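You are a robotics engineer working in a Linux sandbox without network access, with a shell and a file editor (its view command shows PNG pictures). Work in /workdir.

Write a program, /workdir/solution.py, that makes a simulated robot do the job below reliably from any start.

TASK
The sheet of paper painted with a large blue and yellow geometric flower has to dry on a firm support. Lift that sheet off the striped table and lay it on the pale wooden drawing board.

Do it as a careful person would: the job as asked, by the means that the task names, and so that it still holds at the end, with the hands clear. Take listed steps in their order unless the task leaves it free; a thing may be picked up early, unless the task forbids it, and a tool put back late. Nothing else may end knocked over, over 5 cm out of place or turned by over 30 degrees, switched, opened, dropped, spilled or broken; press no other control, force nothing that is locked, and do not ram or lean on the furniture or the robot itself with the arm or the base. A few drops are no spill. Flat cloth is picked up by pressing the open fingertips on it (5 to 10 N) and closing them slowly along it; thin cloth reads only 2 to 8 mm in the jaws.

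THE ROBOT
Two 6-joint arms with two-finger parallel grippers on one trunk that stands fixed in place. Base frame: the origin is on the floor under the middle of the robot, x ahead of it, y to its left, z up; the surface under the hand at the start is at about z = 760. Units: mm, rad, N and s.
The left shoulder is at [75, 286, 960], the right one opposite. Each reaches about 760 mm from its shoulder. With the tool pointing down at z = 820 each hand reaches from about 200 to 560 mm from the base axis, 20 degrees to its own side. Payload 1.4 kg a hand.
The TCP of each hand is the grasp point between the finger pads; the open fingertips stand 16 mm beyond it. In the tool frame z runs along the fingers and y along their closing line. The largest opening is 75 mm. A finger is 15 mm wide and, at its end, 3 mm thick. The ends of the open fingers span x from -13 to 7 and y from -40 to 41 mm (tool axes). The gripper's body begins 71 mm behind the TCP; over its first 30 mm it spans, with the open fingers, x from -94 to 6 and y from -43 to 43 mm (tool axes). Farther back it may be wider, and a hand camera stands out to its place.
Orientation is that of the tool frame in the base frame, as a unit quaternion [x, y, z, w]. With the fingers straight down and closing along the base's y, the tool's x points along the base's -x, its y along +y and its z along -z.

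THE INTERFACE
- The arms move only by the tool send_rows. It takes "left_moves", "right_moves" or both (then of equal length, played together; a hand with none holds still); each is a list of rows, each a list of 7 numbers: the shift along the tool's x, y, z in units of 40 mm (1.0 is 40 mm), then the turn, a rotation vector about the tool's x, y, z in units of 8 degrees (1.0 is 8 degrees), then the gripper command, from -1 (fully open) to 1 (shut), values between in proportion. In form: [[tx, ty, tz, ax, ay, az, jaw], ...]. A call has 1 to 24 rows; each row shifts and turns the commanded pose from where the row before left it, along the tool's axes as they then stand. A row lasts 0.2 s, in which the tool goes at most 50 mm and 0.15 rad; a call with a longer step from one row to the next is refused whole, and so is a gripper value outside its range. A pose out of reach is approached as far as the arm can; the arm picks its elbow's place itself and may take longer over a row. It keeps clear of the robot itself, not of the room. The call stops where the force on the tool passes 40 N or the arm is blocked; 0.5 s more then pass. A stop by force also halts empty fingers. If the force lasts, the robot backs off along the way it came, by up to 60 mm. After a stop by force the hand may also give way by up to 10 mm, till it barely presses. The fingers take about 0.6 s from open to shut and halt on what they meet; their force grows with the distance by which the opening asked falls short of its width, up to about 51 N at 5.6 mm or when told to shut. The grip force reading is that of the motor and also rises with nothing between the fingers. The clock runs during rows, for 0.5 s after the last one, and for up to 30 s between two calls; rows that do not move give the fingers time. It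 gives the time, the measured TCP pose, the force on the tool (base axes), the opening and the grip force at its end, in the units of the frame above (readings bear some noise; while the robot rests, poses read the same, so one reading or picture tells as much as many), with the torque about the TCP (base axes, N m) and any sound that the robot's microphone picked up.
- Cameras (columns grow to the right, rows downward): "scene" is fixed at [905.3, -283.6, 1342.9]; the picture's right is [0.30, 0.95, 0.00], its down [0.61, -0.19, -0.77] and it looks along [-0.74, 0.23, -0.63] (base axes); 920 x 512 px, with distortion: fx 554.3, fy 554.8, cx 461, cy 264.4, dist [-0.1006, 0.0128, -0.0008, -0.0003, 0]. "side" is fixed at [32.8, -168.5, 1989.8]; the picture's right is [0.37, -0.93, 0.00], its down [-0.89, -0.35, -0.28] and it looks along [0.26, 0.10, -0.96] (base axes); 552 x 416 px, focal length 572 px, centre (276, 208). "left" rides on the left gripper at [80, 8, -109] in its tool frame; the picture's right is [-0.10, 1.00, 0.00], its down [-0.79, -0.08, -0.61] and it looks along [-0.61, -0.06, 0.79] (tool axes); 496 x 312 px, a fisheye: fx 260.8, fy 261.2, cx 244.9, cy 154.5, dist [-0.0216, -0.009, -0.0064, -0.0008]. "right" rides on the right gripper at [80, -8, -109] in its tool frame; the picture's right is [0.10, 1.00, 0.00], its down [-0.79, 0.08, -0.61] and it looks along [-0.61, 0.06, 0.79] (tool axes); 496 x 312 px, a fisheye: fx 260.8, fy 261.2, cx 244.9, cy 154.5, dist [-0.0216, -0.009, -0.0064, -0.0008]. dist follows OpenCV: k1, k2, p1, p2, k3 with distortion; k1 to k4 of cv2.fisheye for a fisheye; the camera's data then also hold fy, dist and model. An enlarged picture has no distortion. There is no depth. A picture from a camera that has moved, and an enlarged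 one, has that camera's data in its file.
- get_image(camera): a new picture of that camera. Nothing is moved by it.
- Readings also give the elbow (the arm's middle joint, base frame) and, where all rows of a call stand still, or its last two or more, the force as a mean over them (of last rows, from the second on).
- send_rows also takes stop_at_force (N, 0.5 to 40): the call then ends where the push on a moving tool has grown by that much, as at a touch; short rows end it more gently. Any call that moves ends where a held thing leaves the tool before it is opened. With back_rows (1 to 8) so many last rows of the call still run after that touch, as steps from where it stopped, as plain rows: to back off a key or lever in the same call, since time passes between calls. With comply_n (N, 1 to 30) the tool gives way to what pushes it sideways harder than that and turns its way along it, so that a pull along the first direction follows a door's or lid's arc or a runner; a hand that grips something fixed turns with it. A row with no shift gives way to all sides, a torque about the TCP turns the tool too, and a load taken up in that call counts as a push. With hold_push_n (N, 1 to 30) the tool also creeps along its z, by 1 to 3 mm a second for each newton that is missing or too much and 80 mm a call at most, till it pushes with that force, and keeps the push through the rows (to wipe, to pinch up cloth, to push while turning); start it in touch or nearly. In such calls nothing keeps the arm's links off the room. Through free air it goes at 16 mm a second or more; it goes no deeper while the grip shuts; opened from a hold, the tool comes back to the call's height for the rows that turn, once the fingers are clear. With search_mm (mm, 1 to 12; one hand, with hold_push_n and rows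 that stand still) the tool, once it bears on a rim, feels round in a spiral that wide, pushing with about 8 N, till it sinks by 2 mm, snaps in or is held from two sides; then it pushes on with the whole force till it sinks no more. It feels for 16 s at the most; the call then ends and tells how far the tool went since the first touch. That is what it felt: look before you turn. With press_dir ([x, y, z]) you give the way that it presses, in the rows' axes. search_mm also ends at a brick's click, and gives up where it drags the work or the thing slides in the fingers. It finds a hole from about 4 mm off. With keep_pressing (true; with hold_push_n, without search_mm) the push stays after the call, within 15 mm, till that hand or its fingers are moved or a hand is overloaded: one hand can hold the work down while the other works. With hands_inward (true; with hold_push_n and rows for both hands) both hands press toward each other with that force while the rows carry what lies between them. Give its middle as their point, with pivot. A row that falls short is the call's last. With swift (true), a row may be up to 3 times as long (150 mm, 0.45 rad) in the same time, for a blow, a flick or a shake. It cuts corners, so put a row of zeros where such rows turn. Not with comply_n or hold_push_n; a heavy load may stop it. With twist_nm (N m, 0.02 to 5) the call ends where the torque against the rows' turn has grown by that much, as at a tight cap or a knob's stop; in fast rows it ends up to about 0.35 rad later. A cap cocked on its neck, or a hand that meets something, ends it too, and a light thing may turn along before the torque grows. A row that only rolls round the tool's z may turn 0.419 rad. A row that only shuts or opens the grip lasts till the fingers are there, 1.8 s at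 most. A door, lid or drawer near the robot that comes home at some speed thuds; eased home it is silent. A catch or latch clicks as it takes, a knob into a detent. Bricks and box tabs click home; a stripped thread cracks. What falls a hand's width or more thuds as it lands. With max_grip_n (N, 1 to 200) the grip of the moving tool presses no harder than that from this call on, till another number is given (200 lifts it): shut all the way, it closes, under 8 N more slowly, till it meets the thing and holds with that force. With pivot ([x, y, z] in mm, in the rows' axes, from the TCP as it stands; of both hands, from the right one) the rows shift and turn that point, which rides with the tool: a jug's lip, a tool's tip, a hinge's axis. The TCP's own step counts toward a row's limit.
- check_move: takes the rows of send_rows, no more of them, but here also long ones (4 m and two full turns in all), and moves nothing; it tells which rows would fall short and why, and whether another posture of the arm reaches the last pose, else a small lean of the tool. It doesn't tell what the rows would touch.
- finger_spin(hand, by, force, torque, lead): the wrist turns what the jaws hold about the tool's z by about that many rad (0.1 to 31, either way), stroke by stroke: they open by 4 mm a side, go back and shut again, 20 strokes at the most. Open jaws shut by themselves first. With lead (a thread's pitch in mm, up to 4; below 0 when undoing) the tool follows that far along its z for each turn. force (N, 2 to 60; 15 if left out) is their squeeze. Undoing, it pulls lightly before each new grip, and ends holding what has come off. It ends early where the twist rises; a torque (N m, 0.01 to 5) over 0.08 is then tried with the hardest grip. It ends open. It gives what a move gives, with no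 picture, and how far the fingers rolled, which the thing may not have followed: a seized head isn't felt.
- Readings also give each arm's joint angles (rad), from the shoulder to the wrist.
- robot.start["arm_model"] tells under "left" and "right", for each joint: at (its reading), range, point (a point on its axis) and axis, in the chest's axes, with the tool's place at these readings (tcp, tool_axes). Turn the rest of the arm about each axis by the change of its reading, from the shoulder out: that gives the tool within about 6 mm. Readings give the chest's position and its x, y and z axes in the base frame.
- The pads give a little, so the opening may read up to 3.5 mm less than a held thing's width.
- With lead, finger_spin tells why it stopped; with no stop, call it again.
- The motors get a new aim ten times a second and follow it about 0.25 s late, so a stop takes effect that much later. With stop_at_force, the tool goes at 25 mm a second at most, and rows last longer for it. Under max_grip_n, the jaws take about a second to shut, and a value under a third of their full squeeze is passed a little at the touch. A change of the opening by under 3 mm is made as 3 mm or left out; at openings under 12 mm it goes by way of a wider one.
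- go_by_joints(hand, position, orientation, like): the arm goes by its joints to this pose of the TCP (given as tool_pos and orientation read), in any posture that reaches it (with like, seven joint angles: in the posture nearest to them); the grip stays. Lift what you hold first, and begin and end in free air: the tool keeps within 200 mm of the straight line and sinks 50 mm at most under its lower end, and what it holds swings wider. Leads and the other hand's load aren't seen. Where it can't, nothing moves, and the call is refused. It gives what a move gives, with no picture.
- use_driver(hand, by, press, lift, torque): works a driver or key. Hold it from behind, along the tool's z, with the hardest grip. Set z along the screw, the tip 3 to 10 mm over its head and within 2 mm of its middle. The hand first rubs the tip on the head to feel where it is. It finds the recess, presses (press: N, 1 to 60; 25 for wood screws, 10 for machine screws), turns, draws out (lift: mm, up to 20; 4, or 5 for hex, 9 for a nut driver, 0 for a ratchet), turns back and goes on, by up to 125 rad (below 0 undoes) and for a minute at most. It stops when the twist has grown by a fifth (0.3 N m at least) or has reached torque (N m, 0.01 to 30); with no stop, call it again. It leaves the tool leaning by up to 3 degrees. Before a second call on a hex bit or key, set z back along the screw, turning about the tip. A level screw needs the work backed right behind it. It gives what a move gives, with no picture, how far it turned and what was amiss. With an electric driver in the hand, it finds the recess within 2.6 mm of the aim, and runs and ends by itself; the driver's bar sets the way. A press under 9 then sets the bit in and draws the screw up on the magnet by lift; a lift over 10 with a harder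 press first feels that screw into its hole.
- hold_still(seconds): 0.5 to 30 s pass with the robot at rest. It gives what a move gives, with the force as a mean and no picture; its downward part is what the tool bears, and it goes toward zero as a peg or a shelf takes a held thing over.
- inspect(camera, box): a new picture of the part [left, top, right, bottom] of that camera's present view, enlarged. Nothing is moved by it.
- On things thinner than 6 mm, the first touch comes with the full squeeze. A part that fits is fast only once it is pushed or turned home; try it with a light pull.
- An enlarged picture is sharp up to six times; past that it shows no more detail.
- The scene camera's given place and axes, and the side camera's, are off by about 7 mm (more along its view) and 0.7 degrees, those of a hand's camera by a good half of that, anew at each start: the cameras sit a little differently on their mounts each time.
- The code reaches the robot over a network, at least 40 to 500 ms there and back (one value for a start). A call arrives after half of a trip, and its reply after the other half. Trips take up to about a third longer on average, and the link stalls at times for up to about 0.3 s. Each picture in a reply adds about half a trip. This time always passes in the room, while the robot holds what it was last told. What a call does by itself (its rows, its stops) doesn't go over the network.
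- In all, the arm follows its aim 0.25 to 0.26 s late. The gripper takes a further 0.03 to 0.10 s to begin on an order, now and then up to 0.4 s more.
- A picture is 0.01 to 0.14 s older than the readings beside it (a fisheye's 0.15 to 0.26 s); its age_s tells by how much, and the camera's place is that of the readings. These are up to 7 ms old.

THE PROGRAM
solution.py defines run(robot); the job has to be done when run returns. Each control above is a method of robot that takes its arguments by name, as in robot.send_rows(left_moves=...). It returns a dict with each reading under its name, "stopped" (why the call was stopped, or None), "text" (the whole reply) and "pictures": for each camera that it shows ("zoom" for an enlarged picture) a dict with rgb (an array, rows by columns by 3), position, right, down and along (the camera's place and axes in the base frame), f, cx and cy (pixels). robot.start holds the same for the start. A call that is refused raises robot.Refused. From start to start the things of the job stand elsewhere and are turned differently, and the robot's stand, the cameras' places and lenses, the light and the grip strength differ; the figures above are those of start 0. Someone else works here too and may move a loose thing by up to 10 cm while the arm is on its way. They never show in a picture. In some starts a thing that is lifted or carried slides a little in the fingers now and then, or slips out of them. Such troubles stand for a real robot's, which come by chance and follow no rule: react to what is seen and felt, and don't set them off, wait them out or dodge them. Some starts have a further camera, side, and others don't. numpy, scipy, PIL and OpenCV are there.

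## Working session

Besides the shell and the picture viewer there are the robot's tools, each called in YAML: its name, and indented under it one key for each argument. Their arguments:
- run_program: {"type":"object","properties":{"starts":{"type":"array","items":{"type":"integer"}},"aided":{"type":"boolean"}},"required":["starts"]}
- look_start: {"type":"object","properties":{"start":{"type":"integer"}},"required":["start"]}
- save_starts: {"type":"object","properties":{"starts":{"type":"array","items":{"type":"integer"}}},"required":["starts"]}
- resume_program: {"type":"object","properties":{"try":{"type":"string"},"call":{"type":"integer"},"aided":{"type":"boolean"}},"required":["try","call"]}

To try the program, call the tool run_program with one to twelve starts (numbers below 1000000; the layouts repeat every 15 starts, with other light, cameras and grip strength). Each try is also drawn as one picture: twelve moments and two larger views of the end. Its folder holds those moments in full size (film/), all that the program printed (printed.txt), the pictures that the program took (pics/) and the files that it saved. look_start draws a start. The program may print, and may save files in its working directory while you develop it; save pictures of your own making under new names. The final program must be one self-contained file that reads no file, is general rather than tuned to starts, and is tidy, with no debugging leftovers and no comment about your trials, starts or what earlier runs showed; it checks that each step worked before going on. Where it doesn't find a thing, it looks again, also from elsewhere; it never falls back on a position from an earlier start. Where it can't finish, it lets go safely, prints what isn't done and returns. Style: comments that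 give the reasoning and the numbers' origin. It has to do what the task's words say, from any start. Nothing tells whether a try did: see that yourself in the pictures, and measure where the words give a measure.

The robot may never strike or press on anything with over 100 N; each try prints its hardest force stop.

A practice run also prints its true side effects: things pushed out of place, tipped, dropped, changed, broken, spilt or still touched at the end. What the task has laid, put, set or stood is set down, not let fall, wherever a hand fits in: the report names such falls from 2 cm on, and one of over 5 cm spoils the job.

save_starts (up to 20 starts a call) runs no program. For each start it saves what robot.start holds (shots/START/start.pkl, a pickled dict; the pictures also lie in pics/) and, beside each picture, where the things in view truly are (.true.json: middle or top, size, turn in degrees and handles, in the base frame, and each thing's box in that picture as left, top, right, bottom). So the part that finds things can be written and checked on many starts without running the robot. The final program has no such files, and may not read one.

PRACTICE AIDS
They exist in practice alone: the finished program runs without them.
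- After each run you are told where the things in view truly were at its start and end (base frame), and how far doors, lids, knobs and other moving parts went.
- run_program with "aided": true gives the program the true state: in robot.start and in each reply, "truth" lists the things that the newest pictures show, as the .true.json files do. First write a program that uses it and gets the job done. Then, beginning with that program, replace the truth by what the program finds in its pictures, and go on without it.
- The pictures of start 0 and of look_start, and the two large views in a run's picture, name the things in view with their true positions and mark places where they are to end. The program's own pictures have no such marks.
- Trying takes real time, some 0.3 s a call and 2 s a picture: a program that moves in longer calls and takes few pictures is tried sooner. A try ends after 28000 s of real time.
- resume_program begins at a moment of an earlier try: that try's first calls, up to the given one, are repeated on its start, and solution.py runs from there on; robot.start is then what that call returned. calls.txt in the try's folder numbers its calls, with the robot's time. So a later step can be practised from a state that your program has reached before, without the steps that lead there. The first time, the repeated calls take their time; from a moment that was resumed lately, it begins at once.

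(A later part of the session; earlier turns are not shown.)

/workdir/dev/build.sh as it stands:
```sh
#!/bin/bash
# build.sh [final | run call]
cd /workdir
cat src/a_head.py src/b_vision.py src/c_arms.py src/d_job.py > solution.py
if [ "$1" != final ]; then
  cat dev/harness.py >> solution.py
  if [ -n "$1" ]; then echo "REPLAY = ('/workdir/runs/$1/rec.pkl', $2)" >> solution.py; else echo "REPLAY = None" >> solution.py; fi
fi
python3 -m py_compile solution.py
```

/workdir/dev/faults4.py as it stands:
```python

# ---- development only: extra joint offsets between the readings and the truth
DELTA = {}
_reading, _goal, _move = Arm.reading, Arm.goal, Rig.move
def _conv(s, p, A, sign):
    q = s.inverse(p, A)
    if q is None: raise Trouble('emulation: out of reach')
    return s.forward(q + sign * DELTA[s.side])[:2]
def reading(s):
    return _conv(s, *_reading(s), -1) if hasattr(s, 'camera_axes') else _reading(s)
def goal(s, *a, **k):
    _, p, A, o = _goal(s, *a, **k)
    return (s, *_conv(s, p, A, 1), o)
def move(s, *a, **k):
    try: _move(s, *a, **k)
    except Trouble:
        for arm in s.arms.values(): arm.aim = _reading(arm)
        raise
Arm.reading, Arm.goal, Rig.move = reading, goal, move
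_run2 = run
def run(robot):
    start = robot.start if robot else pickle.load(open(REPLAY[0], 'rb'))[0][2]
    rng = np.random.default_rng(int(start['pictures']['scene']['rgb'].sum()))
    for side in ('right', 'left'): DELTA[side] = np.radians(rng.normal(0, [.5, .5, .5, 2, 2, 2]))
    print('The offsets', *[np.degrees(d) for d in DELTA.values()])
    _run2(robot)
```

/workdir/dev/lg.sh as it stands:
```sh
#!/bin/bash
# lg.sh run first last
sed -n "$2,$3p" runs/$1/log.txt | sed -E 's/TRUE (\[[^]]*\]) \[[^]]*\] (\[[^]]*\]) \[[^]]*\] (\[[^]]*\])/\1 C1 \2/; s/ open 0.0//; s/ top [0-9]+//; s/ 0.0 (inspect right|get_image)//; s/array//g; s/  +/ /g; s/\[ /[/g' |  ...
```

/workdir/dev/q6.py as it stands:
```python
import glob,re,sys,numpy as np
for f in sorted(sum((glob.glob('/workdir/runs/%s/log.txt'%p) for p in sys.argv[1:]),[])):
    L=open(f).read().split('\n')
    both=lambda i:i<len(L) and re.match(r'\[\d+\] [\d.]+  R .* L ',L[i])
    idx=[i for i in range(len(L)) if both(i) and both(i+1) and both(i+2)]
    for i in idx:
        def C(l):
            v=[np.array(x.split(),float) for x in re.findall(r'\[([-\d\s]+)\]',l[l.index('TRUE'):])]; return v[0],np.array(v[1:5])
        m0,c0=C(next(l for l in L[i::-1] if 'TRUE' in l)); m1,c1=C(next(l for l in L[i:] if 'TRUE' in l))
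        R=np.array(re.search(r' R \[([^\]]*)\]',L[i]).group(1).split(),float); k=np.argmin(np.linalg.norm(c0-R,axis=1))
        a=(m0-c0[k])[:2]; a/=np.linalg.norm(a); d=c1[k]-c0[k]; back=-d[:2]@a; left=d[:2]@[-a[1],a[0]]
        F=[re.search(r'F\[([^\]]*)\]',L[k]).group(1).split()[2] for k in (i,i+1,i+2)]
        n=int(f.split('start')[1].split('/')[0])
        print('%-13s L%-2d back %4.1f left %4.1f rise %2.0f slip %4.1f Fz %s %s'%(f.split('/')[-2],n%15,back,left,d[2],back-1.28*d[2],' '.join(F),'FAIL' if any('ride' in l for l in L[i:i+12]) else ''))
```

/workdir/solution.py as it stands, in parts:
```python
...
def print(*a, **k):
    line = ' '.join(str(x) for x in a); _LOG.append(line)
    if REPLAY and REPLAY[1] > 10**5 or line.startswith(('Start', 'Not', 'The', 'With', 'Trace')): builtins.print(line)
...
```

run_program:
  starts: [614,704,14,641,529]
  aided: true

```text
start 614: the program ran to its end; ended at 64 s after 54 calls; force stops 0; side effects: none; picture: runs/038_start614/film.png
truly, at the start (base frame, mm): flower painting middle [593.0, -20.0, 761.0], its own corners [[514.0, 62.0, 762.0], [525.0, -107.0, 763.0], [670.0, -100.0, 762.0], [664.0, 65.0, 762.0]], 0% lying open; drawing board middle [337.0, 221.0, 763.0], turned 84.0 degrees; paper towel middle [520.0, -195.0, 760.0], its own corners [[467.0, -114.0, 761.0], [440.0, -251.0, 760.0], [573.0, -277.0, 760.0], [599.0, -139.0, 761.0]], 0% lying open; mixing flap middle [540.0, -265.0, 772.0], turned to 180.0 degrees (shut 0.0, open 180.0); bronze pan middle [611.0, -175.0, 767.0], turned -90.0 degrees; copper pan middle [611.0, -191.0, 767.0], turned -90.0 degrees; deep gold pan middle [611.0, -207.0, 767.0], turned -90.0 degrees; olive pan middle [633.0, -175.0,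 767.0], turned -90.0 degrees; pearl pink pan middle [611.0, -223.0, 767.0], turned -90.0 degrees; sap green pan middle [633.0, -191.0, 767.0], turned -90.0 degrees; pale gold pan middle [611.0, -239.0, 767.0], turned -90.0 degrees; forest green pan middle [633.0, -207.0, 767.0], turned -90.0 degrees; bright gold pan middle [611.0, -255.0, 767.0], turned -90.0 degrees; indigo pan middle [633.0, -223.0, 767.0], turned -90.0 degrees; silver pan middle [610.0, -271.0, 767.0], turned -90.0 degrees; black pan middle [662.0, -175.0, 767.0], turned -90.0 degrees
truly, at the end (base frame, mm): flower painting middle [323.0, 219.0, 767.0], its own corners [[228.0, 156.0, 768.0], [396.0, 136.0, 769.0], [416.0, 279.0, 768.0], [253.0, 304.0, 768.0]], 0% lying open; drawing board middle [337.0, 221.0, 763.0], turned 84.0 degrees; paper towel middle [520.0, -195.0, 760.0], its own corners [[467.0, -114.0, 761.0], [440.0, -251.0, 760.0], [573.0, -277.0, 760.0], [599.0, -139.0, 761.0]], 0% lying open; mixing flap middle [540.0, -265.0, 772.0], turned to 180.0 degrees (shut 0.0, open 180.0); blank sheet middle [525.0, 540.0, 760.0], its own corners [[445.0, 617.0, 761.0], [456.0, 452.0, 761.0], [606.0, 463.0, 761.0], [594.0, 627.0, 761.0]], 0% lying open; pearl pink pan middle [611.0, -223.0, 767.0], turned -90.0 degrees; deep gold pan middle [611.0, -207.0, 767.0], turned -90.0 degrees; pale gold pan middle [611.0, -239.0, 767.0], turned -90.0 degrees; bright gold pan middle [611.0, -255.0, 767.0], turned -90.0 degrees; copper pan middle [611.0, -191.0, 767.0], turned -90.0 degrees; bronze pan middle [611.0, -175.0, 767.0], turned -90.0 degrees; silver pan middle [610.0, -271.0, 767.0], turned -90.0 degrees; pearl blue pan middle [610.0, -287.0, 767.0], turned -90.0 degrees; mixing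 dish middle [495.0, -460.0, 767.0], turned -87.0 degrees; pearl green pan middle [610.0, -303.0, 767.0], turned -90.0 degrees; indigo pan middle [633.0, -223.0, 767.0], turned -90.0 degrees
truly, parts that move: mixing flap turns from 0 (shut) to 180 (open) degrees: 180 at the start, 180 to 180 on the way, 180 at the end
The offsets [ 0.1 -0.3 -0.6  1.7  0.5 -2.3] [ 0.2 -0.4  0.3 -0.6  0.1 -0.1]
The pick: heading 48 pull 8 leans 20 45
The painting lies on the drawing board.

start 704: the program ran to its end; ended at 64 s after 58 calls; force stops 0; side effects: none; picture: runs/038_start704/film.png
truly, at the start (base frame, mm): flower painting middle [593.0, -20.0, 761.0], its own corners [[514.0, 62.0, 762.0], [525.0, -106.0, 763.0], [670.0, -100.0, 762.0], [664.0, 65.0, 762.0]], 0% lying open; drawing board middle [337.0, 221.0, 763.0], turned 84.0 degrees; paper towel middle [520.0, -195.0, 760.0], its own corners [[467.0, -114.0, 761.0], [440.0, -251.0, 760.0], [573.0, -277.0, 760.0], [599.0, -139.0, 761.0]], 0% lying open; mixing flap middle [540.0, -265.0, 772.0], turned to 180.0 degrees (shut 0.0, open 180.0); bronze pan middle [611.0, -175.0, 767.0], turned -90.0 degrees; copper pan middle [611.0, -191.0, 767.0], turned -90.0 degrees; deep gold pan middle [611.0, -207.0, 767.0], turned -90.0 degrees; pearl pink pan middle [611.0, -223.0, 767.0], turned -90.0 degrees; olive pan middle [633.0, -175.0, 767.0], turned -90.0 degrees; pale gold pan middle [611.0, -239.0, 767.0], turned -90.0 degrees; sap green pan middle [633.0, -191.0, 767.0], turned -90.0 degrees; forest green pan middle [633.0, -207.0, 767.0], turned -90.0 degrees; bright gold pan middle [611.0, -255.0, 767.0], turned -90.0 degrees; indigo pan middle [633.0, -223.0, 767.0],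 turned -90.0 degrees; silver pan middle [611.0, -271.0, 767.0], turned -90.0 degrees; viridian pan middle [633.0, -239.0, 767.0], turned -90.0 degrees
truly, at the end (base frame, mm): flower painting middle [339.0, 225.0, 767.0], its own corners [[242.0, 166.0, 768.0], [409.0, 141.0, 769.0], [434.0, 283.0, 768.0], [272.0, 313.0, 768.0]], 0% lying open; drawing board middle [337.0, 221.0, 763.0], turned 84.0 degrees; paper towel middle [520.0, -195.0, 760.0], its own corners [[467.0, -114.0, 761.0], [440.0, -251.0, 760.0], [573.0, -277.0, 760.0], [599.0, -139.0, 761.0]], 0% lying open; mixing flap middle [540.0, -265.0, 772.0], turned to 180.0 degrees (shut 0.0, open 180.0); blank sheet middle [525.0, 540.0, 760.0], its own corners [[444.0, 617.0, 761.0], [456.0, 452.0, 761.0], [606.0, 463.0, 761.0], [594.0, 628.0, 761.0]], 0% lying open; pearl pink pan middle [611.0, -223.0, 767.0], turned -90.0 degrees; pale gold pan middle [611.0, -239.0, 767.0], turned -90.0 degrees; deep gold pan middle [611.0, -207.0, 767.0], turned -90.0 degrees; bright gold pan middle [611.0, -255.0, 767.0], turned -90.0 degrees; copper pan middle [611.0, -191.0, 767.0], turned -90.0 degrees; silver pan middle [611.0, -271.0, 767.0], turned -90.0 degrees; mixing dish middle [495.0, -460.0, 767.0], turned -87.0 degrees; bronze pan middle [611.0, -175.0, 767.0], turned -90.0 degrees; pearl blue pan middle [610.0, -287.0, 767.0], turned -90.0 degrees; pearl green pan middle [610.0, -303.0, 767.0], turned -90.0 degrees; viridian pan middle [633.0, -239.0, 767.0], turned -90.0 degrees
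truly, parts that move: mixing flap turns from 0 (shut) to 180 (open) degrees: 180 at the start, 180 to 180 on the way, 180 at the end
The offsets [-0.2 -0.8 -0.6  1.2  2.2 -2.3] [-0.7  0.  -0.5  4.  -2.1 -2.1]
The pick: heading 47 pull 8 leans 20 45
The painting lies on the drawing board.

start 14: the program ran to its end; ended at 66 s after 58 calls; force stops 0; side effects: none; picture: runs/038_start14/film.png
truly, at the start (base frame, mm): flower painting middle [593.0, -20.0, 761.0], its own corners [[514.0, 62.0, 762.0], [525.0, -106.0, 763.0], [670.0, -100.0, 762.0], [664.0, 65.0, 762.0]], 0% lying open; drawing board middle [337.0, 221.0, 763.0], turned 84.0 degrees; paper towel middle [520.0, -195.0, 760.0], its own corners [[467.0, -114.0, 761.0], [440.0, -251.0, 760.0], [573.0, -277.0, 760.0], [599.0, -139.0, 761.0]], 0% lying open; mixing flap middle [540.0, -265.0, 772.0], turned to 180.0 degrees (shut 0.0, open 180.0); bronze pan middle [611.0, -175.0, 767.0], turned -90.0 degrees; copper pan middle [611.0, -191.0, 767.0], turned -90.0 degrees; deep gold pan middle [611.0, -207.0, 767.0], turned -90.0 degrees; pearl pink pan middle [611.0, -223.0, 767.0], turned -90.0 degrees; olive pan middle [633.0, -175.0, 767.0], turned -90.0 degrees; pale gold pan middle [611.0, -239.0, 767.0], turned -90.0 degrees; sap green pan middle [633.0, -191.0, 767.0], turned -90.0 degrees; forest green pan middle [633.0, -207.0, 767.0], turned -90.0 degrees; bright gold pan middle [611.0, -255.0, 767.0], turned -90.0 degrees; indigo pan middle [633.0, -223.0, 767.0], turned -90.0 degrees; silver pan middle [611.0, -271.0, 767.0], turned -90.0 degrees; viridian pan middle [633.0, -239.0, 767.0], turned -90.0 degrees
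truly, at the end (base frame, mm): flower painting middle [323.0, 217.0, 767.0], its own corners [[228.0, 154.0, 768.0], [396.0, 134.0, 769.0], [416.0, 277.0, 768.0], [253.0, 302.0, 768.0]], 0% lying open; drawing board middle [337.0, 221.0, 763.0], turned 84.0 degrees; paper towel middle [520.0, -195.0, 760.0], its own corners [[467.0, -114.0, 761.0], [440.0, -251.0, 760.0], [573.0, -277.0, 760.0], [599.0, -139.0, 761.0]], 0% lying open; mixing flap middle [540.0, -265.0, 772.0], turned to 180.0 degrees (shut 0.0, open 180.0); blank sheet middle [525.0, 540.0, 760.0], its own corners [[444.0, 617.0, 761.0], [456.0, 452.0, 761.0], [606.0, 463.0, 761.0], [594.0, 628.0, 761.0]], 0% lying open; pearl pink pan middle [611.0, -223.0, 767.0], turned -90.0 degrees; deep gold pan middle [611.0, -207.0, 767.0], turned -90.0 degrees; pale gold pan middle [611.0, -239.0, 767.0], turned -90.0 degrees; copper pan middle [611.0, -191.0, 767.0], turned -90.0 degrees; bright gold pan middle [611.0, -255.0, 767.0], turned -90.0 degrees; bronze pan middle [611.0, -175.0, 767.0], turned -90.0 degrees; silver pan middle [611.0, -271.0, 767.0], turned -90.0 degrees; pearl blue pan middle [610.0, -287.0, 767.0], turned -90.0 degrees; pearl green pan middle [610.0, -303.0, 767.0], turned -90.0 degrees; mixing dish middle [495.0, -460.0, 767.0], turned -87.0 degrees; forest green pan middle [633.0, -207.0, 767.0], turned -90.0 degrees
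truly, parts that move: mixing flap turns from 0 (shut) to 180 (open) degrees: 180 at the start, 180 to 180 on the way, 180 at the end
The offsets [ 1.  -0.7 -0.2  0.1  1.1 -0.4] [ 0.6 -0.5 -0.4 -0.2 -0.1 -0.5]
The pick: heading 47 pull 8 leans 20 45
The painting lies on the drawing board.

start 641: the program ran to its end; ended at 75 s after 58 calls; force stops 0; side effects: none; picture: runs/038_start641/film.png
truly, at the start (base frame, mm): flower painting middle [643.0, -70.0, 761.0], its own corners [[564.0, 12.0, 762.0], [575.0, -157.0, 763.0], [720.0, -150.0, 762.0], [714.0, 15.0, 762.0]], 0% lying open; drawing board middle [363.0, 99.0, 763.0], turned -67.0 degrees; paper towel middle [570.0, -245.0, 760.0], its own corners [[517.0, -164.0, 761.0], [490.0, -301.0, 760.0], [623.0, -327.0, 760.0], [649.0, -189.0, 761.0]], 0% lying open; mixing flap middle [590.0, -315.0, 772.0], turned to 180.0 degrees (shut 0.0, open 180.0); bronze pan middle [661.0, -225.0, 767.0], turned -90.0 degrees; copper pan middle [661.0, -241.0, 767.0], turned -90.0 degrees; deep gold pan middle [661.0, -257.0, 767.0], turned -90.0 degrees; pearl pink pan middle [661.0, -273.0, 767.0], turned -90.0 degrees; pale gold pan middle [661.0, -289.0, 767.0], turned -90.0 degrees; olive pan middle [683.0, -225.0, 767.0], turned -90.0 degrees; sap green pan middle [683.0, -241.0, 767.0], turned -90.0 degrees; bright gold pan middle [661.0, -305.0, 767.0], turned -90.0 degrees; forest green pan middle [683.0, -257.0, 767.0], turned -90.0 degrees; indigo pan middle [683.0, -273.0, 767.0], turned -90.0 degrees; silver pan middle [660.0, -321.0, 767.0], turned -90.0 degrees; viridian pan middle [683.0, -289.0, 767.0], turned -90.0 degrees
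truly, at the end (base frame, mm): flower painting middle [352.0, 105.0, 767.0], its own corners [[243.0, 136.0, 768.0], [337.0, -4.0, 769.0], [459.0, 74.0, 768.0], [371.0, 214.0, 768.0]], 0% lying open; drawing board middle [363.0, 99.0, 763.0], turned -67.0 degrees; paper towel middle [570.0, -245.0, 760.0], its own corners [[517.0, -164.0, 761.0], [490.0, -301.0, 760.0], [623.0, -327.0, 760.0], [649.0, -189.0, 761.0]], 0% lying open; blank sheet middle [575.0, 490.0, 760.0], its own corners [[495.0, 567.0, 761.0], [506.0, 402.0, 761.0], [656.0, 413.0, 761.0], [644.0, 577.0, 761.0]], 0% lying open; mixing flap middle [590.0, -315.0, 772.0], turned to 180.0 degrees (shut 0.0, open 180.0); bronze pan middle [661.0, -225.0, 767.0], turned -90.0 degrees; copper pan middle [661.0, -241.0, 767.0], turned -90.0 degrees; deep gold pan middle [661.0, -257.0, 767.0], turned -90.0 degrees; pearl pink pan middle [661.0, -273.0, 767.0], turned -90.0 degrees; pale gold pan middle [661.0, -289.0, 767.0], turned -90.0 degrees; bright gold pan middle [661.0, -305.0, 767.0], turned -90.0 degrees; silver pan middle [660.0, -321.0, 767.0], turned -90.0 degrees; pearl blue pan middle [660.0, -337.0, 767.0], turned -90.0 degrees; olive pan middle [683.0, -225.0, 767.0], turned -90.0 degrees; sap green pan middle [683.0, -241.0, 767.0], turned -90.0 degrees; forest green pan middle [683.0, -257.0, 767.0], turned -90.0 degrees
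truly, parts that move: mixing flap turns from 0 (shut) to 180 (open) degrees: 180 at the start, 180 to 180 on the way, 180 at the end
The offsets [-0.4 -0.7  0.5  0.1 -3.1 -2.6] [ 0.1  0.  -0.3  0.1  4.1 -2. ]
The pick: heading 47 pull 16 leans 24 60
The painting lies on the drawing board.

start 529: the program ran to its end; ended at 70 s after 58 calls; force stops 0; side effects: none; picture: runs/038_start529/film.png
truly, at the start (base frame, mm): flower painting middle [643.0, -70.0, 761.0], its own corners [[564.0, 12.0, 762.0], [575.0, -156.0, 763.0], [720.0, -150.0, 762.0], [714.0, 15.0, 762.0]], 0% lying open; drawing board middle [375.0, 212.0, 763.0], turned 90.0 degrees; paper towel middle [570.0, -245.0, 760.0], its own corners [[517.0, -164.0, 761.0], [490.0, -301.0, 760.0], [623.0, -327.0, 760.0], [649.0, -189.0, 761.0]], 0% lying open; brush drawer middle [396.0, 290.0, 648.0], slid to 0.0 (shut 0.0, open 300.0); mixing flap middle [590.0, -315.0, 772.0], turned to 180.0 degrees (shut 0.0, open 180.0); bronze pan middle [661.0, -225.0, 767.0], turned -90.0 degrees; copper pan middle [661.0, -241.0, 767.0], turned -90.0 degrees; deep gold pan middle [661.0, -257.0, 767.0], turned -90.0 degrees; olive pan middle [683.0, -225.0, 767.0], turned -90.0 degrees; pearl pink pan middle [661.0, -273.0, 767.0], turned -90.0 degrees; sap green pan middle [683.0, -241.0, 767.0], turned -90.0 degrees; pale gold pan middle [661.0, -289.0, 767.0], turned -90.0 degrees; forest green pan middle [683.0, -257.0, 767.0], turned -90.0 degrees; bright gold pan middle [661.0, -305.0, 767.0], turned -90.0 degrees; blank sheet middle [575.0, 490.0, 760.0], its own corners [[494.0, 567.0, 761.0], [506.0, 402.0, 761.0], [656.0, 413.0, 761.0], [644.0, 578.0, 761.0]], 0%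 lying open; indigo pan middle [683.0, -273.0, 767.0], turned -90.0 degrees
truly, at the end (base frame, mm): flower painting middle [386.0, 198.0, 767.0], its own corners [[281.0, 153.0, 768.0], [443.0, 104.0, 769.0], [488.0, 242.0, 768.0], [331.0, 295.0, 768.0]], 0% lying open; drawing board middle [375.0, 212.0, 763.0], turned 90.0 degrees; brush drawer middle [396.0, 290.0, 648.0], slid to 0.0 (shut 0.0, open 300.0); paper towel middle [570.0, -245.0, 760.0], its own corners [[517.0, -164.0, 761.0], [490.0, -301.0, 760.0], [623.0, -327.0, 760.0], [649.0, -189.0, 761.0]], 0% lying open; mixing flap middle [590.0, -315.0, 772.0], turned to 180.0 degrees (shut 0.0, open 180.0); blank sheet middle [575.0, 490.0, 760.0], its own corners [[494.0, 567.0, 761.0], [506.0, 402.0, 761.0], [656.0, 413.0, 761.0], [644.0, 578.0, 761.0]], 0% lying open; bronze pan middle [661.0, -225.0, 767.0], turned -90.0 degrees; copper pan middle [661.0, -241.0, 767.0], turned -90.0 degrees; deep gold pan middle [661.0, -257.0, 767.0], turned -90.0 degrees; pearl pink pan middle [661.0, -273.0, 767.0], turned -90.0 degrees; pale gold pan middle [661.0, -289.0, 767.0], turned -90.0 degrees; bright gold pan middle [661.0, -305.0, 767.0], turned -90.0 degrees; silver pan middle [661.0, -321.0, 767.0], turned -90.0 degrees; pearl blue pan middle [660.0, -337.0, 767.0], turned -90.0 degrees; olive pan middle [683.0, -225.0, 767.0], turned -90.0 degrees; sap green pan middle [683.0, -241.0, 767.0], turned -90.0 degrees
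truly, parts that move: brush drawer slides from 0 (shut) to 300 (open) mm: 0 at the start, 0 to 0 on the way, 0 at the end; mixing flap turns from 0 (shut) to 180 (open) degrees: 180 at the start, 180 to 180 on the way, 180 at the end
The offsets [ 0.3 -0.3 -0.1 -0.7 -1.1 -1.5] [ 0.2  0.8  0.5 -1.2  2.8 -0.4]
The pick: heading 47 pull 8 leans 20 60
The painting lies on the drawing board.
```

```bash
cd /workdir; python3 dev/q6.py '038_*'; dev/build.sh && sed 's/    print(.The offsets/    DELTA.update(right=np.radians([.3,.8,.3,-1.4,1.1,1.3]), left=np.radians([-.6,-.6,.2,3.7,-4.3,-3.3]))\n&/' dev/faults4.py >> solution.py && python3 -m py_compile solution.py && echo ok
```

```text
038_start14   L14 back 10.4 left  2.0 rise  8 slip  0.2 Fz 8.1 8.6 14.8 
038_start529  L4  back  9.8 left  1.9 rise  8 slip -0.4 Fz 7.7 7.8 13.9 
038_start614  L14 back 10.5 left  1.8 rise  8 slip  0.2 Fz 7.3 7.9 11.6 
038_start641  L11 back 10.6 left  0.5 rise  8 slip  0.4 Fz 7.1 7.5 8.7 
038_start704  L14 back  9.2 left  0.1 rise  8 slip -1.0 Fz 7.4 9.3 15.4 
ok
```

run_program:
  starts: [614,704,641]
  aided: true

```text
start 614: the program ran to its end; ended at 93 s after 76 calls; force stops 0; side effects: none; picture: runs/039_start614/film.png
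truly, at the start (base frame, mm): flower painting middle [593.0, -20.0, 761.0], its own corners [[514.0, 62.0, 762.0], [525.0, -107.0, 763.0], [670.0, -100.0, 762.0], [664.0, 65.0, 762.0]], 0% lying open; drawing board middle [337.0, 221.0, 763.0], turned 84.0 degrees; paper towel middle [520.0, -195.0, 760.0], its own corners [[467.0, -114.0, 761.0], [440.0, -251.0, 760.0], [573.0, -277.0, 760.0], [599.0, -139.0, 761.0]], 0% lying open; mixing flap middle [540.0, -265.0, 772.0], turned to 180.0 degrees (shut 0.0, open 180.0); bronze pan middle [611.0, -175.0, 767.0], turned -90.0 degrees; copper pan middle [611.0, -191.0, 767.0], turned -90.0 degrees; deep gold pan middle [611.0, -207.0, 767.0], turned -90.0 degrees; olive pan middle [633.0, -175.0, 767.0], turned -90.0 degrees; pearl pink pan middle [611.0, -223.0, 767.0], turned -90.0 degrees; sap green pan middle [633.0, -191.0, 767.0], turned -90.0 degrees; pale gold pan middle [611.0, -239.0, 767.0], turned -90.0 degrees; forest green pan middle [633.0, -207.0, 767.0], turned -90.0 degrees; bright gold pan middle [611.0, -255.0, 767.0], turned -90.0 degrees; indigo pan middle [633.0, -223.0, 767.0], turned -90.0 degrees; silver pan middle [610.0, -271.0, 767.0], turned -90.0 degrees; black pan middle [662.0, -175.0, 767.0], turned -90.0 degrees
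truly, at the end (base frame, mm): flower painting middle [350.0, 236.0, 767.0], its own corners [[264.0, 161.0, 768.0], [433.0, 164.0, 769.0], [434.0, 309.0, 768.0], [269.0, 311.0, 768.0]], 0% lying open; drawing board middle [337.0, 221.0, 763.0], turned 84.0 degrees; paper towel middle [520.0, -195.0, 760.0], its own corners [[467.0, -114.0, 761.0], [440.0, -251.0, 760.0], [573.0, -277.0, 760.0], [599.0, -139.0, 761.0]], 0% lying open; mixing flap middle [540.0, -265.0, 772.0], turned to 180.0 degrees (shut 0.0, open 180.0); pearl pink pan middle [611.0, -223.0, 767.0], turned -90.0 degrees; deep gold pan middle [611.0, -207.0, 767.0], turned -90.0 degrees; pale gold pan middle [611.0, -239.0, 767.0], turned -90.0 degrees; copper pan middle [611.0, -191.0, 767.0], turned -90.0 degrees; bright gold pan middle [611.0, -255.0, 767.0], turned -90.0 degrees; bronze pan middle [611.0, -175.0, 767.0], turned -90.0 degrees; silver pan middle [610.0, -271.0, 767.0], turned -90.0 degrees; pearl blue pan middle [610.0, -287.0, 767.0], turned -90.0 degrees; pearl green pan middle [610.0, -303.0, 767.0], turned -90.0 degrees; mixing dish middle [495.0, -460.0, 767.0], turned -87.0 degrees; blank sheet middle [525.0, 540.0, 760.0], its own corners [[445.0, 617.0, 761.0], [456.0, 452.0, 761.0], [606.0, 463.0, 761.0], [594.0, 627.0, 761.0]], 0% lying open; indigo pan middle [633.0, -223.0, 767.0], turned -90.0 degrees
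truly, parts that move: mixing flap turns from 0 (shut) to 180 (open) degrees: 180 at the start, 180 to 180 on the way, 180 at the end
The offsets [ 0.3  0.8  0.3 -1.4  1.1  1.3] [-0.6 -0.6  0.2  3.7 -4.3 -3.3]
The pick: heading 48 pull 8 leans 20 45
The slide [303.3 219.8 766. ] [35.9  2.5  0. ]
The painting lies on the drawing board.

start 704: the program ran to its end; ended at 72 s after 60 calls; force stops 0; side effects: none; picture: runs/039_start704/film.png
truly, at the start (base frame, mm): flower painting middle [593.0, -20.0, 761.0], its own corners [[514.0, 62.0, 762.0], [525.0, -106.0, 763.0], [670.0, -100.0, 762.0], [664.0, 65.0, 762.0]], 0% lying open; drawing board middle [337.0, 221.0, 763.0], turned 84.0 degrees; paper towel middle [520.0, -195.0, 760.0], its own corners [[467.0, -114.0, 761.0], [440.0, -251.0, 760.0], [573.0, -277.0, 760.0], [599.0, -139.0, 761.0]], 0% lying open; mixing flap middle [540.0, -265.0, 772.0], turned to 180.0 degrees (shut 0.0, open 180.0); bronze pan middle [611.0, -175.0, 767.0], turned -90.0 degrees; copper pan middle [611.0, -191.0, 767.0], turned -90.0 degrees; deep gold pan middle [611.0, -207.0, 767.0], turned -90.0 degrees; pearl pink pan middle [611.0, -223.0, 767.0], turned -90.0 degrees; olive pan middle [633.0, -175.0, 767.0], turned -90.0 degrees; pale gold pan middle [611.0, -239.0, 767.0], turned -90.0 degrees; sap green pan middle [633.0, -191.0, 767.0], turned -90.0 degrees; forest green pan middle [633.0, -207.0, 767.0], turned -90.0 degrees; bright gold pan middle [611.0, -255.0, 767.0], turned -90.0 degrees; indigo pan middle [633.0, -223.0, 767.0], turned -90.0 degrees; silver pan middle [611.0, -271.0, 767.0], turned -90.0 degrees; viridian pan middle [633.0, -239.0, 767.0], turned -90.0 degrees
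truly, at the end (base frame, mm): flower painting middle [336.0, 220.0, 767.0], its own corners [[231.0, 176.0, 768.0], [392.0, 126.0, 769.0], [438.0, 263.0, 768.0], [282.0, 317.0, 768.0]], 0% lying open; drawing board middle [337.0, 220.0, 763.0], turned 84.0 degrees; paper towel middle [520.0, -195.0, 760.0], its own corners [[467.0, -114.0, 761.0], [440.0, -251.0, 760.0], [573.0, -277.0, 760.0], [599.0, -139.0, 761.0]], 0% lying open; mixing flap middle [540.0, -265.0, 772.0], turned to 180.0 degrees (shut 0.0, open 180.0); pearl pink pan middle [611.0, -223.0, 767.0], turned -90.0 degrees; deep gold pan middle [611.0, -207.0, 767.0], turned -90.0 degrees; pale gold pan middle [611.0, -239.0, 767.0], turned -90.0 degrees; copper pan middle [611.0, -191.0, 767.0], turned -90.0 degrees; bright gold pan middle [611.0, -255.0, 767.0], turned -90.0 degrees; bronze pan middle [611.0, -175.0, 767.0], turned -90.0 degrees; silver pan middle [611.0, -271.0, 767.0], turned -90.0 degrees; pearl blue pan middle [610.0, -287.0, 767.0], turned -90.0 degrees; pearl green pan middle [610.0, -303.0, 767.0], turned -90.0 degrees; mixing dish middle [495.0, -460.0, 767.0], turned -87.0 degrees; blank sheet middle [525.0, 540.0, 760.0], its own corners [[444.0, 617.0, 761.0], [456.0, 452.0, 761.0], [606.0, 463.0, 761.0], [594.0, 628.0, 761.0]], 0% lying open; forest green pan middle [633.0, -207.0, 767.0], turned -90.0 degrees
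truly, parts that move: mixing flap turns from 0 (shut) to 180 (open) degrees: 180 at the start, 180 to 180 on the way, 180 at the end
The offsets [ 0.3  0.8  0.3 -1.4  1.1  1.3] [-0.6 -0.6  0.2  3.7 -4.3 -3.3]
The pick: heading 47 pull 8 leans 20 45
The painting lies on the drawing board.

start 641: the program ran to its end; ended at 75 s after 58 calls; force stops 0; side effects: none; picture: runs/039_start641/film.png
truly, at the start (base frame, mm): flower painting middle [643.0, -70.0, 761.0], its own corners [[564.0, 12.0, 762.0], [575.0, -157.0, 763.0], [720.0, -150.0, 762.0], [714.0, 15.0, 762.0]], 0% lying open; drawing board middle [363.0, 99.0, 763.0], turned -67.0 degrees; paper towel middle [570.0, -245.0, 760.0], its own corners [[517.0, -164.0, 761.0], [490.0, -301.0, 760.0], [623.0, -327.0, 760.0], [649.0, -189.0, 761.0]], 0% lying open; mixing flap middle [590.0, -315.0, 772.0], turned to 180.0 degrees (shut 0.0, open 180.0); bronze pan middle [661.0, -225.0, 767.0], turned -90.0 degrees; copper pan middle [661.0, -241.0, 767.0], turned -90.0 degrees; deep gold pan middle [661.0, -257.0, 767.0], turned -90.0 degrees; pearl pink pan middle [661.0, -273.0, 767.0], turned -90.0 degrees; pale gold pan middle [661.0, -289.0, 767.0], turned -90.0 degrees; olive pan middle [683.0, -225.0, 767.0], turned -90.0 degrees; sap green pan middle [683.0, -241.0, 767.0], turned -90.0 degrees; bright gold pan middle [661.0, -305.0, 767.0], turned -90.0 degrees; forest green pan middle [683.0, -257.0, 767.0], turned -90.0 degrees; indigo pan middle [683.0, -273.0, 767.0], turned -90.0 degrees; silver pan middle [660.0, -321.0, 767.0], turned -90.0 degrees; viridian pan middle [683.0, -289.0, 767.0], turned -90.0 degrees
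truly, at the end (base frame, mm): flower painting middle [351.0, 118.0, 767.0], its own corners [[242.0, 152.0, 768.0], [334.0, 10.0, 769.0], [457.0, 86.0, 768.0], [372.0, 227.0, 768.0]], 0% lying open; drawing board middle [363.0, 99.0, 763.0], turned -67.0 degrees; paper towel middle [570.0, -245.0, 760.0], its own corners [[517.0, -164.0, 761.0], [490.0, -301.0, 760.0], [623.0, -327.0, 760.0], [649.0, -189.0, 761.0]], 0% lying open; mixing flap middle [590.0, -315.0, 772.0], turned to 180.0 degrees (shut 0.0, open 180.0); blank sheet middle [575.0, 490.0, 760.0], its own corners [[495.0, 567.0, 761.0], [506.0, 402.0, 761.0], [656.0, 413.0, 761.0], [644.0, 577.0, 761.0]], 0% lying open; bronze pan middle [661.0, -225.0, 767.0], turned -90.0 degrees; copper pan middle [661.0, -241.0, 767.0], turned -90.0 degrees; deep gold pan middle [661.0, -257.0, 767.0], turned -90.0 degrees; pearl pink pan middle [661.0, -273.0, 767.0], turned -90.0 degrees; pale gold pan middle [661.0, -289.0, 767.0], turned -90.0 degrees; bright gold pan middle [661.0, -305.0, 767.0], turned -90.0 degrees; silver pan middle [660.0, -321.0, 767.0], turned -90.0 degrees; pearl blue pan middle [660.0, -337.0, 767.0], turned -90.0 degrees; olive pan middle [683.0, -225.0, 767.0], turned -90.0 degrees; sap green pan middle [683.0, -241.0, 767.0], turned -90.0 degrees; forest green pan middle [683.0, -257.0, 767.0], turned -90.0 degrees
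truly, parts that move: mixing flap turns from 0 (shut) to 180 (open) degrees: 180 at the start, 180 to 180 on the way, 180 at the end
The offsets [ 0.3  0.8  0.3 -1.4  1.1  1.3] [-0.6 -0.6  0.2  3.7 -4.3 -3.3]
The pick: heading 47 pull 16 leans 24 60
The painting lies on the drawing board.
```

```bash
cd /workdir; python3 dev/q6.py '039_*'
```

```text
039_start614  L14 back 10.5 left  1.7 rise  8 slip  0.2 Fz 3.3 3.2 6.8 
039_start641  L11 back 10.5 left  1.9 rise  7 slip  1.5 Fz 4.3 3.3 6.5 
039_start704  L14 back 11.3 left  0.7 rise  8 slip  1.1 Fz 4.3 5.2 9.8 
```

```bash
cd /workdir; for r in 039_start704 039_start614 036_start704; do echo $r; dev/lg.sh $r 1 300 120 | awk '/w 1\.[0-9]\/[2-9][0-9]/{f=1} f' | grep -vE '^sheet' | sed -n '4,13p'; done; cat dev/q4.py | head -20; python3 dev/q4.py 039_start704
```

```text
039_start704
[45] scene [574 -43 865] C1 [520 -103 939]
[48] 59.5 R [375.4 161.5 917. ] F[-7.6 -7.1 -0.9] w 1.6/50 
[49] scene [341 213 854] C1 [384 147 931]
[52] 63.4 R [378. 156.2 787.2] F[-2.5 -2.4 1.9] w 1.6/50 
[53] 65.0 R [376.3 158.1 787.9] F[2.1 0.8 -0.7] w 30.4/0 
[54] 67.2 R [397.5 117. 785.9] F[-3.6 -1.8 -0.5] w 30.4/0 
[55] 68.3 R [407.9 107.9 863.2] F[8.5 5. -1.9] w 30.4/0 
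[56] 71.0 R [336. -220.1 1012.4] F[4.5 0.6 3.7] w 75.0/0 L [316.5 311.8 996.9] F[1.1 1.3 0.1] w 75.0/0 
[57] scene [336 220 767] C1 [392 126 769]
Stock [339. 217. 767.] [347. 225. 766.] 31.0
039_start614
[47] scene [569 -46 864] C1 [518 -109 939]
[50] 58.6 R [365. 169.2 920.8] F[-4.7 -3.5 0.6] w 1.4/50 
[51] scene [325 219 863] C1 [375 157 939]
[54] 62.8 R [370.4 163.4 789.5] F[-1.3 0.9 2.1] w 1.4/50 
[55] 64.4 R [367.9 165.4 790.2] F[-1.3 -1.4 -0.2] w 30.1/0 
[56] 66.7 R [393.6 125.6 787.2] F[-5.3 -3.4 0.9] w 30.1/0 
[57] 67.9 R [406.7 113.8 862.7] F[-4.8 -2.8 -0.6] w 30.1/0 
[58] 70.7 R [334. -222.2 1012.6] F[-0.3 1.2 -0.1] w 74.9/0 L [313.8 312.4 994. ] F[1.5 -1.4 0.1] w 74.9/0 
[59] scene [313 228 767] C1 [381 141 769]
Stock [303. 220. 767.] [339. 222. 766.] 10.0
036_start704
[45] scene [570 -48 865] C1 [525 -113 942]
[48] 53.9 R [379. 155.1 923. ] F[-7.6 -5.1 -1. ] w 1.5/50 
[49] scene [339 203 860] C1 [391 144 937]
[52] 57.7 R [382. 150.7 791.4] F[-2.7 -0.8 1.1] w 1.5/51 
[53] 59.3 R [381.1 153.2 791.2] F[1.6 1.5 0. ] w 30.4/0 
[54] 61.5 R [402. 110.1 789.3] F[1.1 1.8 -2. ] w 30.4/0 
[55] 62.7 R [410.5 101. 868.4] F[-5.9 -2.7 -1.9] w 30.4/0 
[56] 65.3 R [330.8 -221. 1017.1] F[3.7 0.6 1.1] w 75.0/0 L [327.2 323.6 992.4] F[-2.7 -0.6 -2.1] w 75.0/0 
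[57] scene [331 217 767] C1 [400 130 769]
Stock [335. 213. 767.] [344. 223. 766.] 38.0
import sys,pickle,numpy as np
L=pickle.load(open('runs/%s/rec.pkl'%sys.argv[1],'rb')); last={}
for i,(n,k,r) in enumerate(L):
    for t in r.get('truth') or []:
        if t['name'] in('drawing board','paper towel') or (t['name']=='flower painting' and k.get('camera')=='scene'):
            c=np.array(t['centre']); 
            if 'own_corners' in t: d=np.subtract(t['own_corners'][2],t['own_corners'][1]); a=np.degrees(np.arctan2(d[1],d[0]))
            else: a=[v for q,v in t.items() if 'turn' in q or 'yaw' in q][0]
            if t['name'] not in last or np.abs(last[t['name']]-c).max()>1.5: print(i,t['name'],c.round(),round(a)); last[t['name']]=c
0 drawing board [337. 221. 763.] 84
0 paper towel [ 520. -195.  760.] -11
2 flower painting [593. -20. 761.] 2
45 flower painting [574. -43. 865.] -9
49 flower painting [341. 213. 854.] 62
57 flower painting [336. 220. 767.] 71
```

```bash
cd /workdir; cp -r src dev/src_v35; dev/build.sh final; cp solution.py dev/final_v35.py; awk 'length>120{print FILENAME": "FNR": "length}' solution.py; grep -nE "REPLAY|DELTA|truth|pickle" solution.py; sed -n '/def scoop/,/def holding/p' solution.py; python3 - <<'E'
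import ast,re
s=open('/workdir/solution.py').read(); t=ast.parse(s)
names=[n.name for n in ast.walk(t) if isinstance(n,(ast.FunctionDef,ast.ClassDef))]+[x.id for n in t.body if isinstance(n,ast.Assign) for tg in n.targets for x in ast.walk(tg) if isinstance(x,ast.Name)]
print('unused:',[n for n in names if len(re.findall(r'\b'+n+r'\b',s))<2])
E
```

```text
    def scoop(self, press, plane, lean, side):
        """Tips the finger back into a ramp, feeds the corner up it and closes on it."""
        rig, taker = self.rig, self.taker
        tip, ahead, heading = taker.tip(), plane[0], heading_of(plane[0])
        # If the wrist's pitch is misread, the tip draws back along the fingers as they turn, 1.2 mm for each mm
        # that its reading sinks, and slips away from the corner. A tip that already reads too low foretells this.
        # Sending it too far only presses harder, so it gets 2 mm to spare.
        beyond = 2 + taker.shift[2] / 3
        for part in (1 / 3, 2 / 3, 1):
            axes = taker.posture(heading, lean + (RAMP - lean) * part, SKEW * part)
            rig.move(taker.goal(tip + axes[:, 2] * max(beyond, 0), axes, push=ahead - UP * STAND_FORCE),
                     press.drag(-ahead * 2), seconds=1.2)
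            sunk = tip[2] - taker.tip()[2]       # the tip has not left the table, whatever is read
            taker.shift[2] += sunk
            beyond += 1.2 * sunk
        for _ in range(2):               # a corner that stays down would buckle the sheet under any more feed
            rig.move(press.drag(-ahead * 4), seconds=0.6)
            # The camera looks from the left, so a risen corner appears shifted to the right, or is lost.
            offset = self.corner_offset(plane)
            if offset is None or offset[1] < side - 3.5:
                break
        else:
            raise Trouble("the corner does not ride up the pad")
        rig.move(press.drag(-ahead * 6), seconds=0.6)
        # The fingertip comes off the table first; only then does it go in under the sheet.
        tip = taker.tip()
        rig.move(taker.goal(tip + ahead * 4 + UP * 6, axes), seconds=1.2)
        rig.move(taker.goal(tip + ahead * 20 + UP * GRIP_HEIGHT, axes, 14), seconds=1.2)
        rig.move(taker.grip(0), seconds=0.8)
        self.check_grip()

    def holding(self):
unused: ['run']
```

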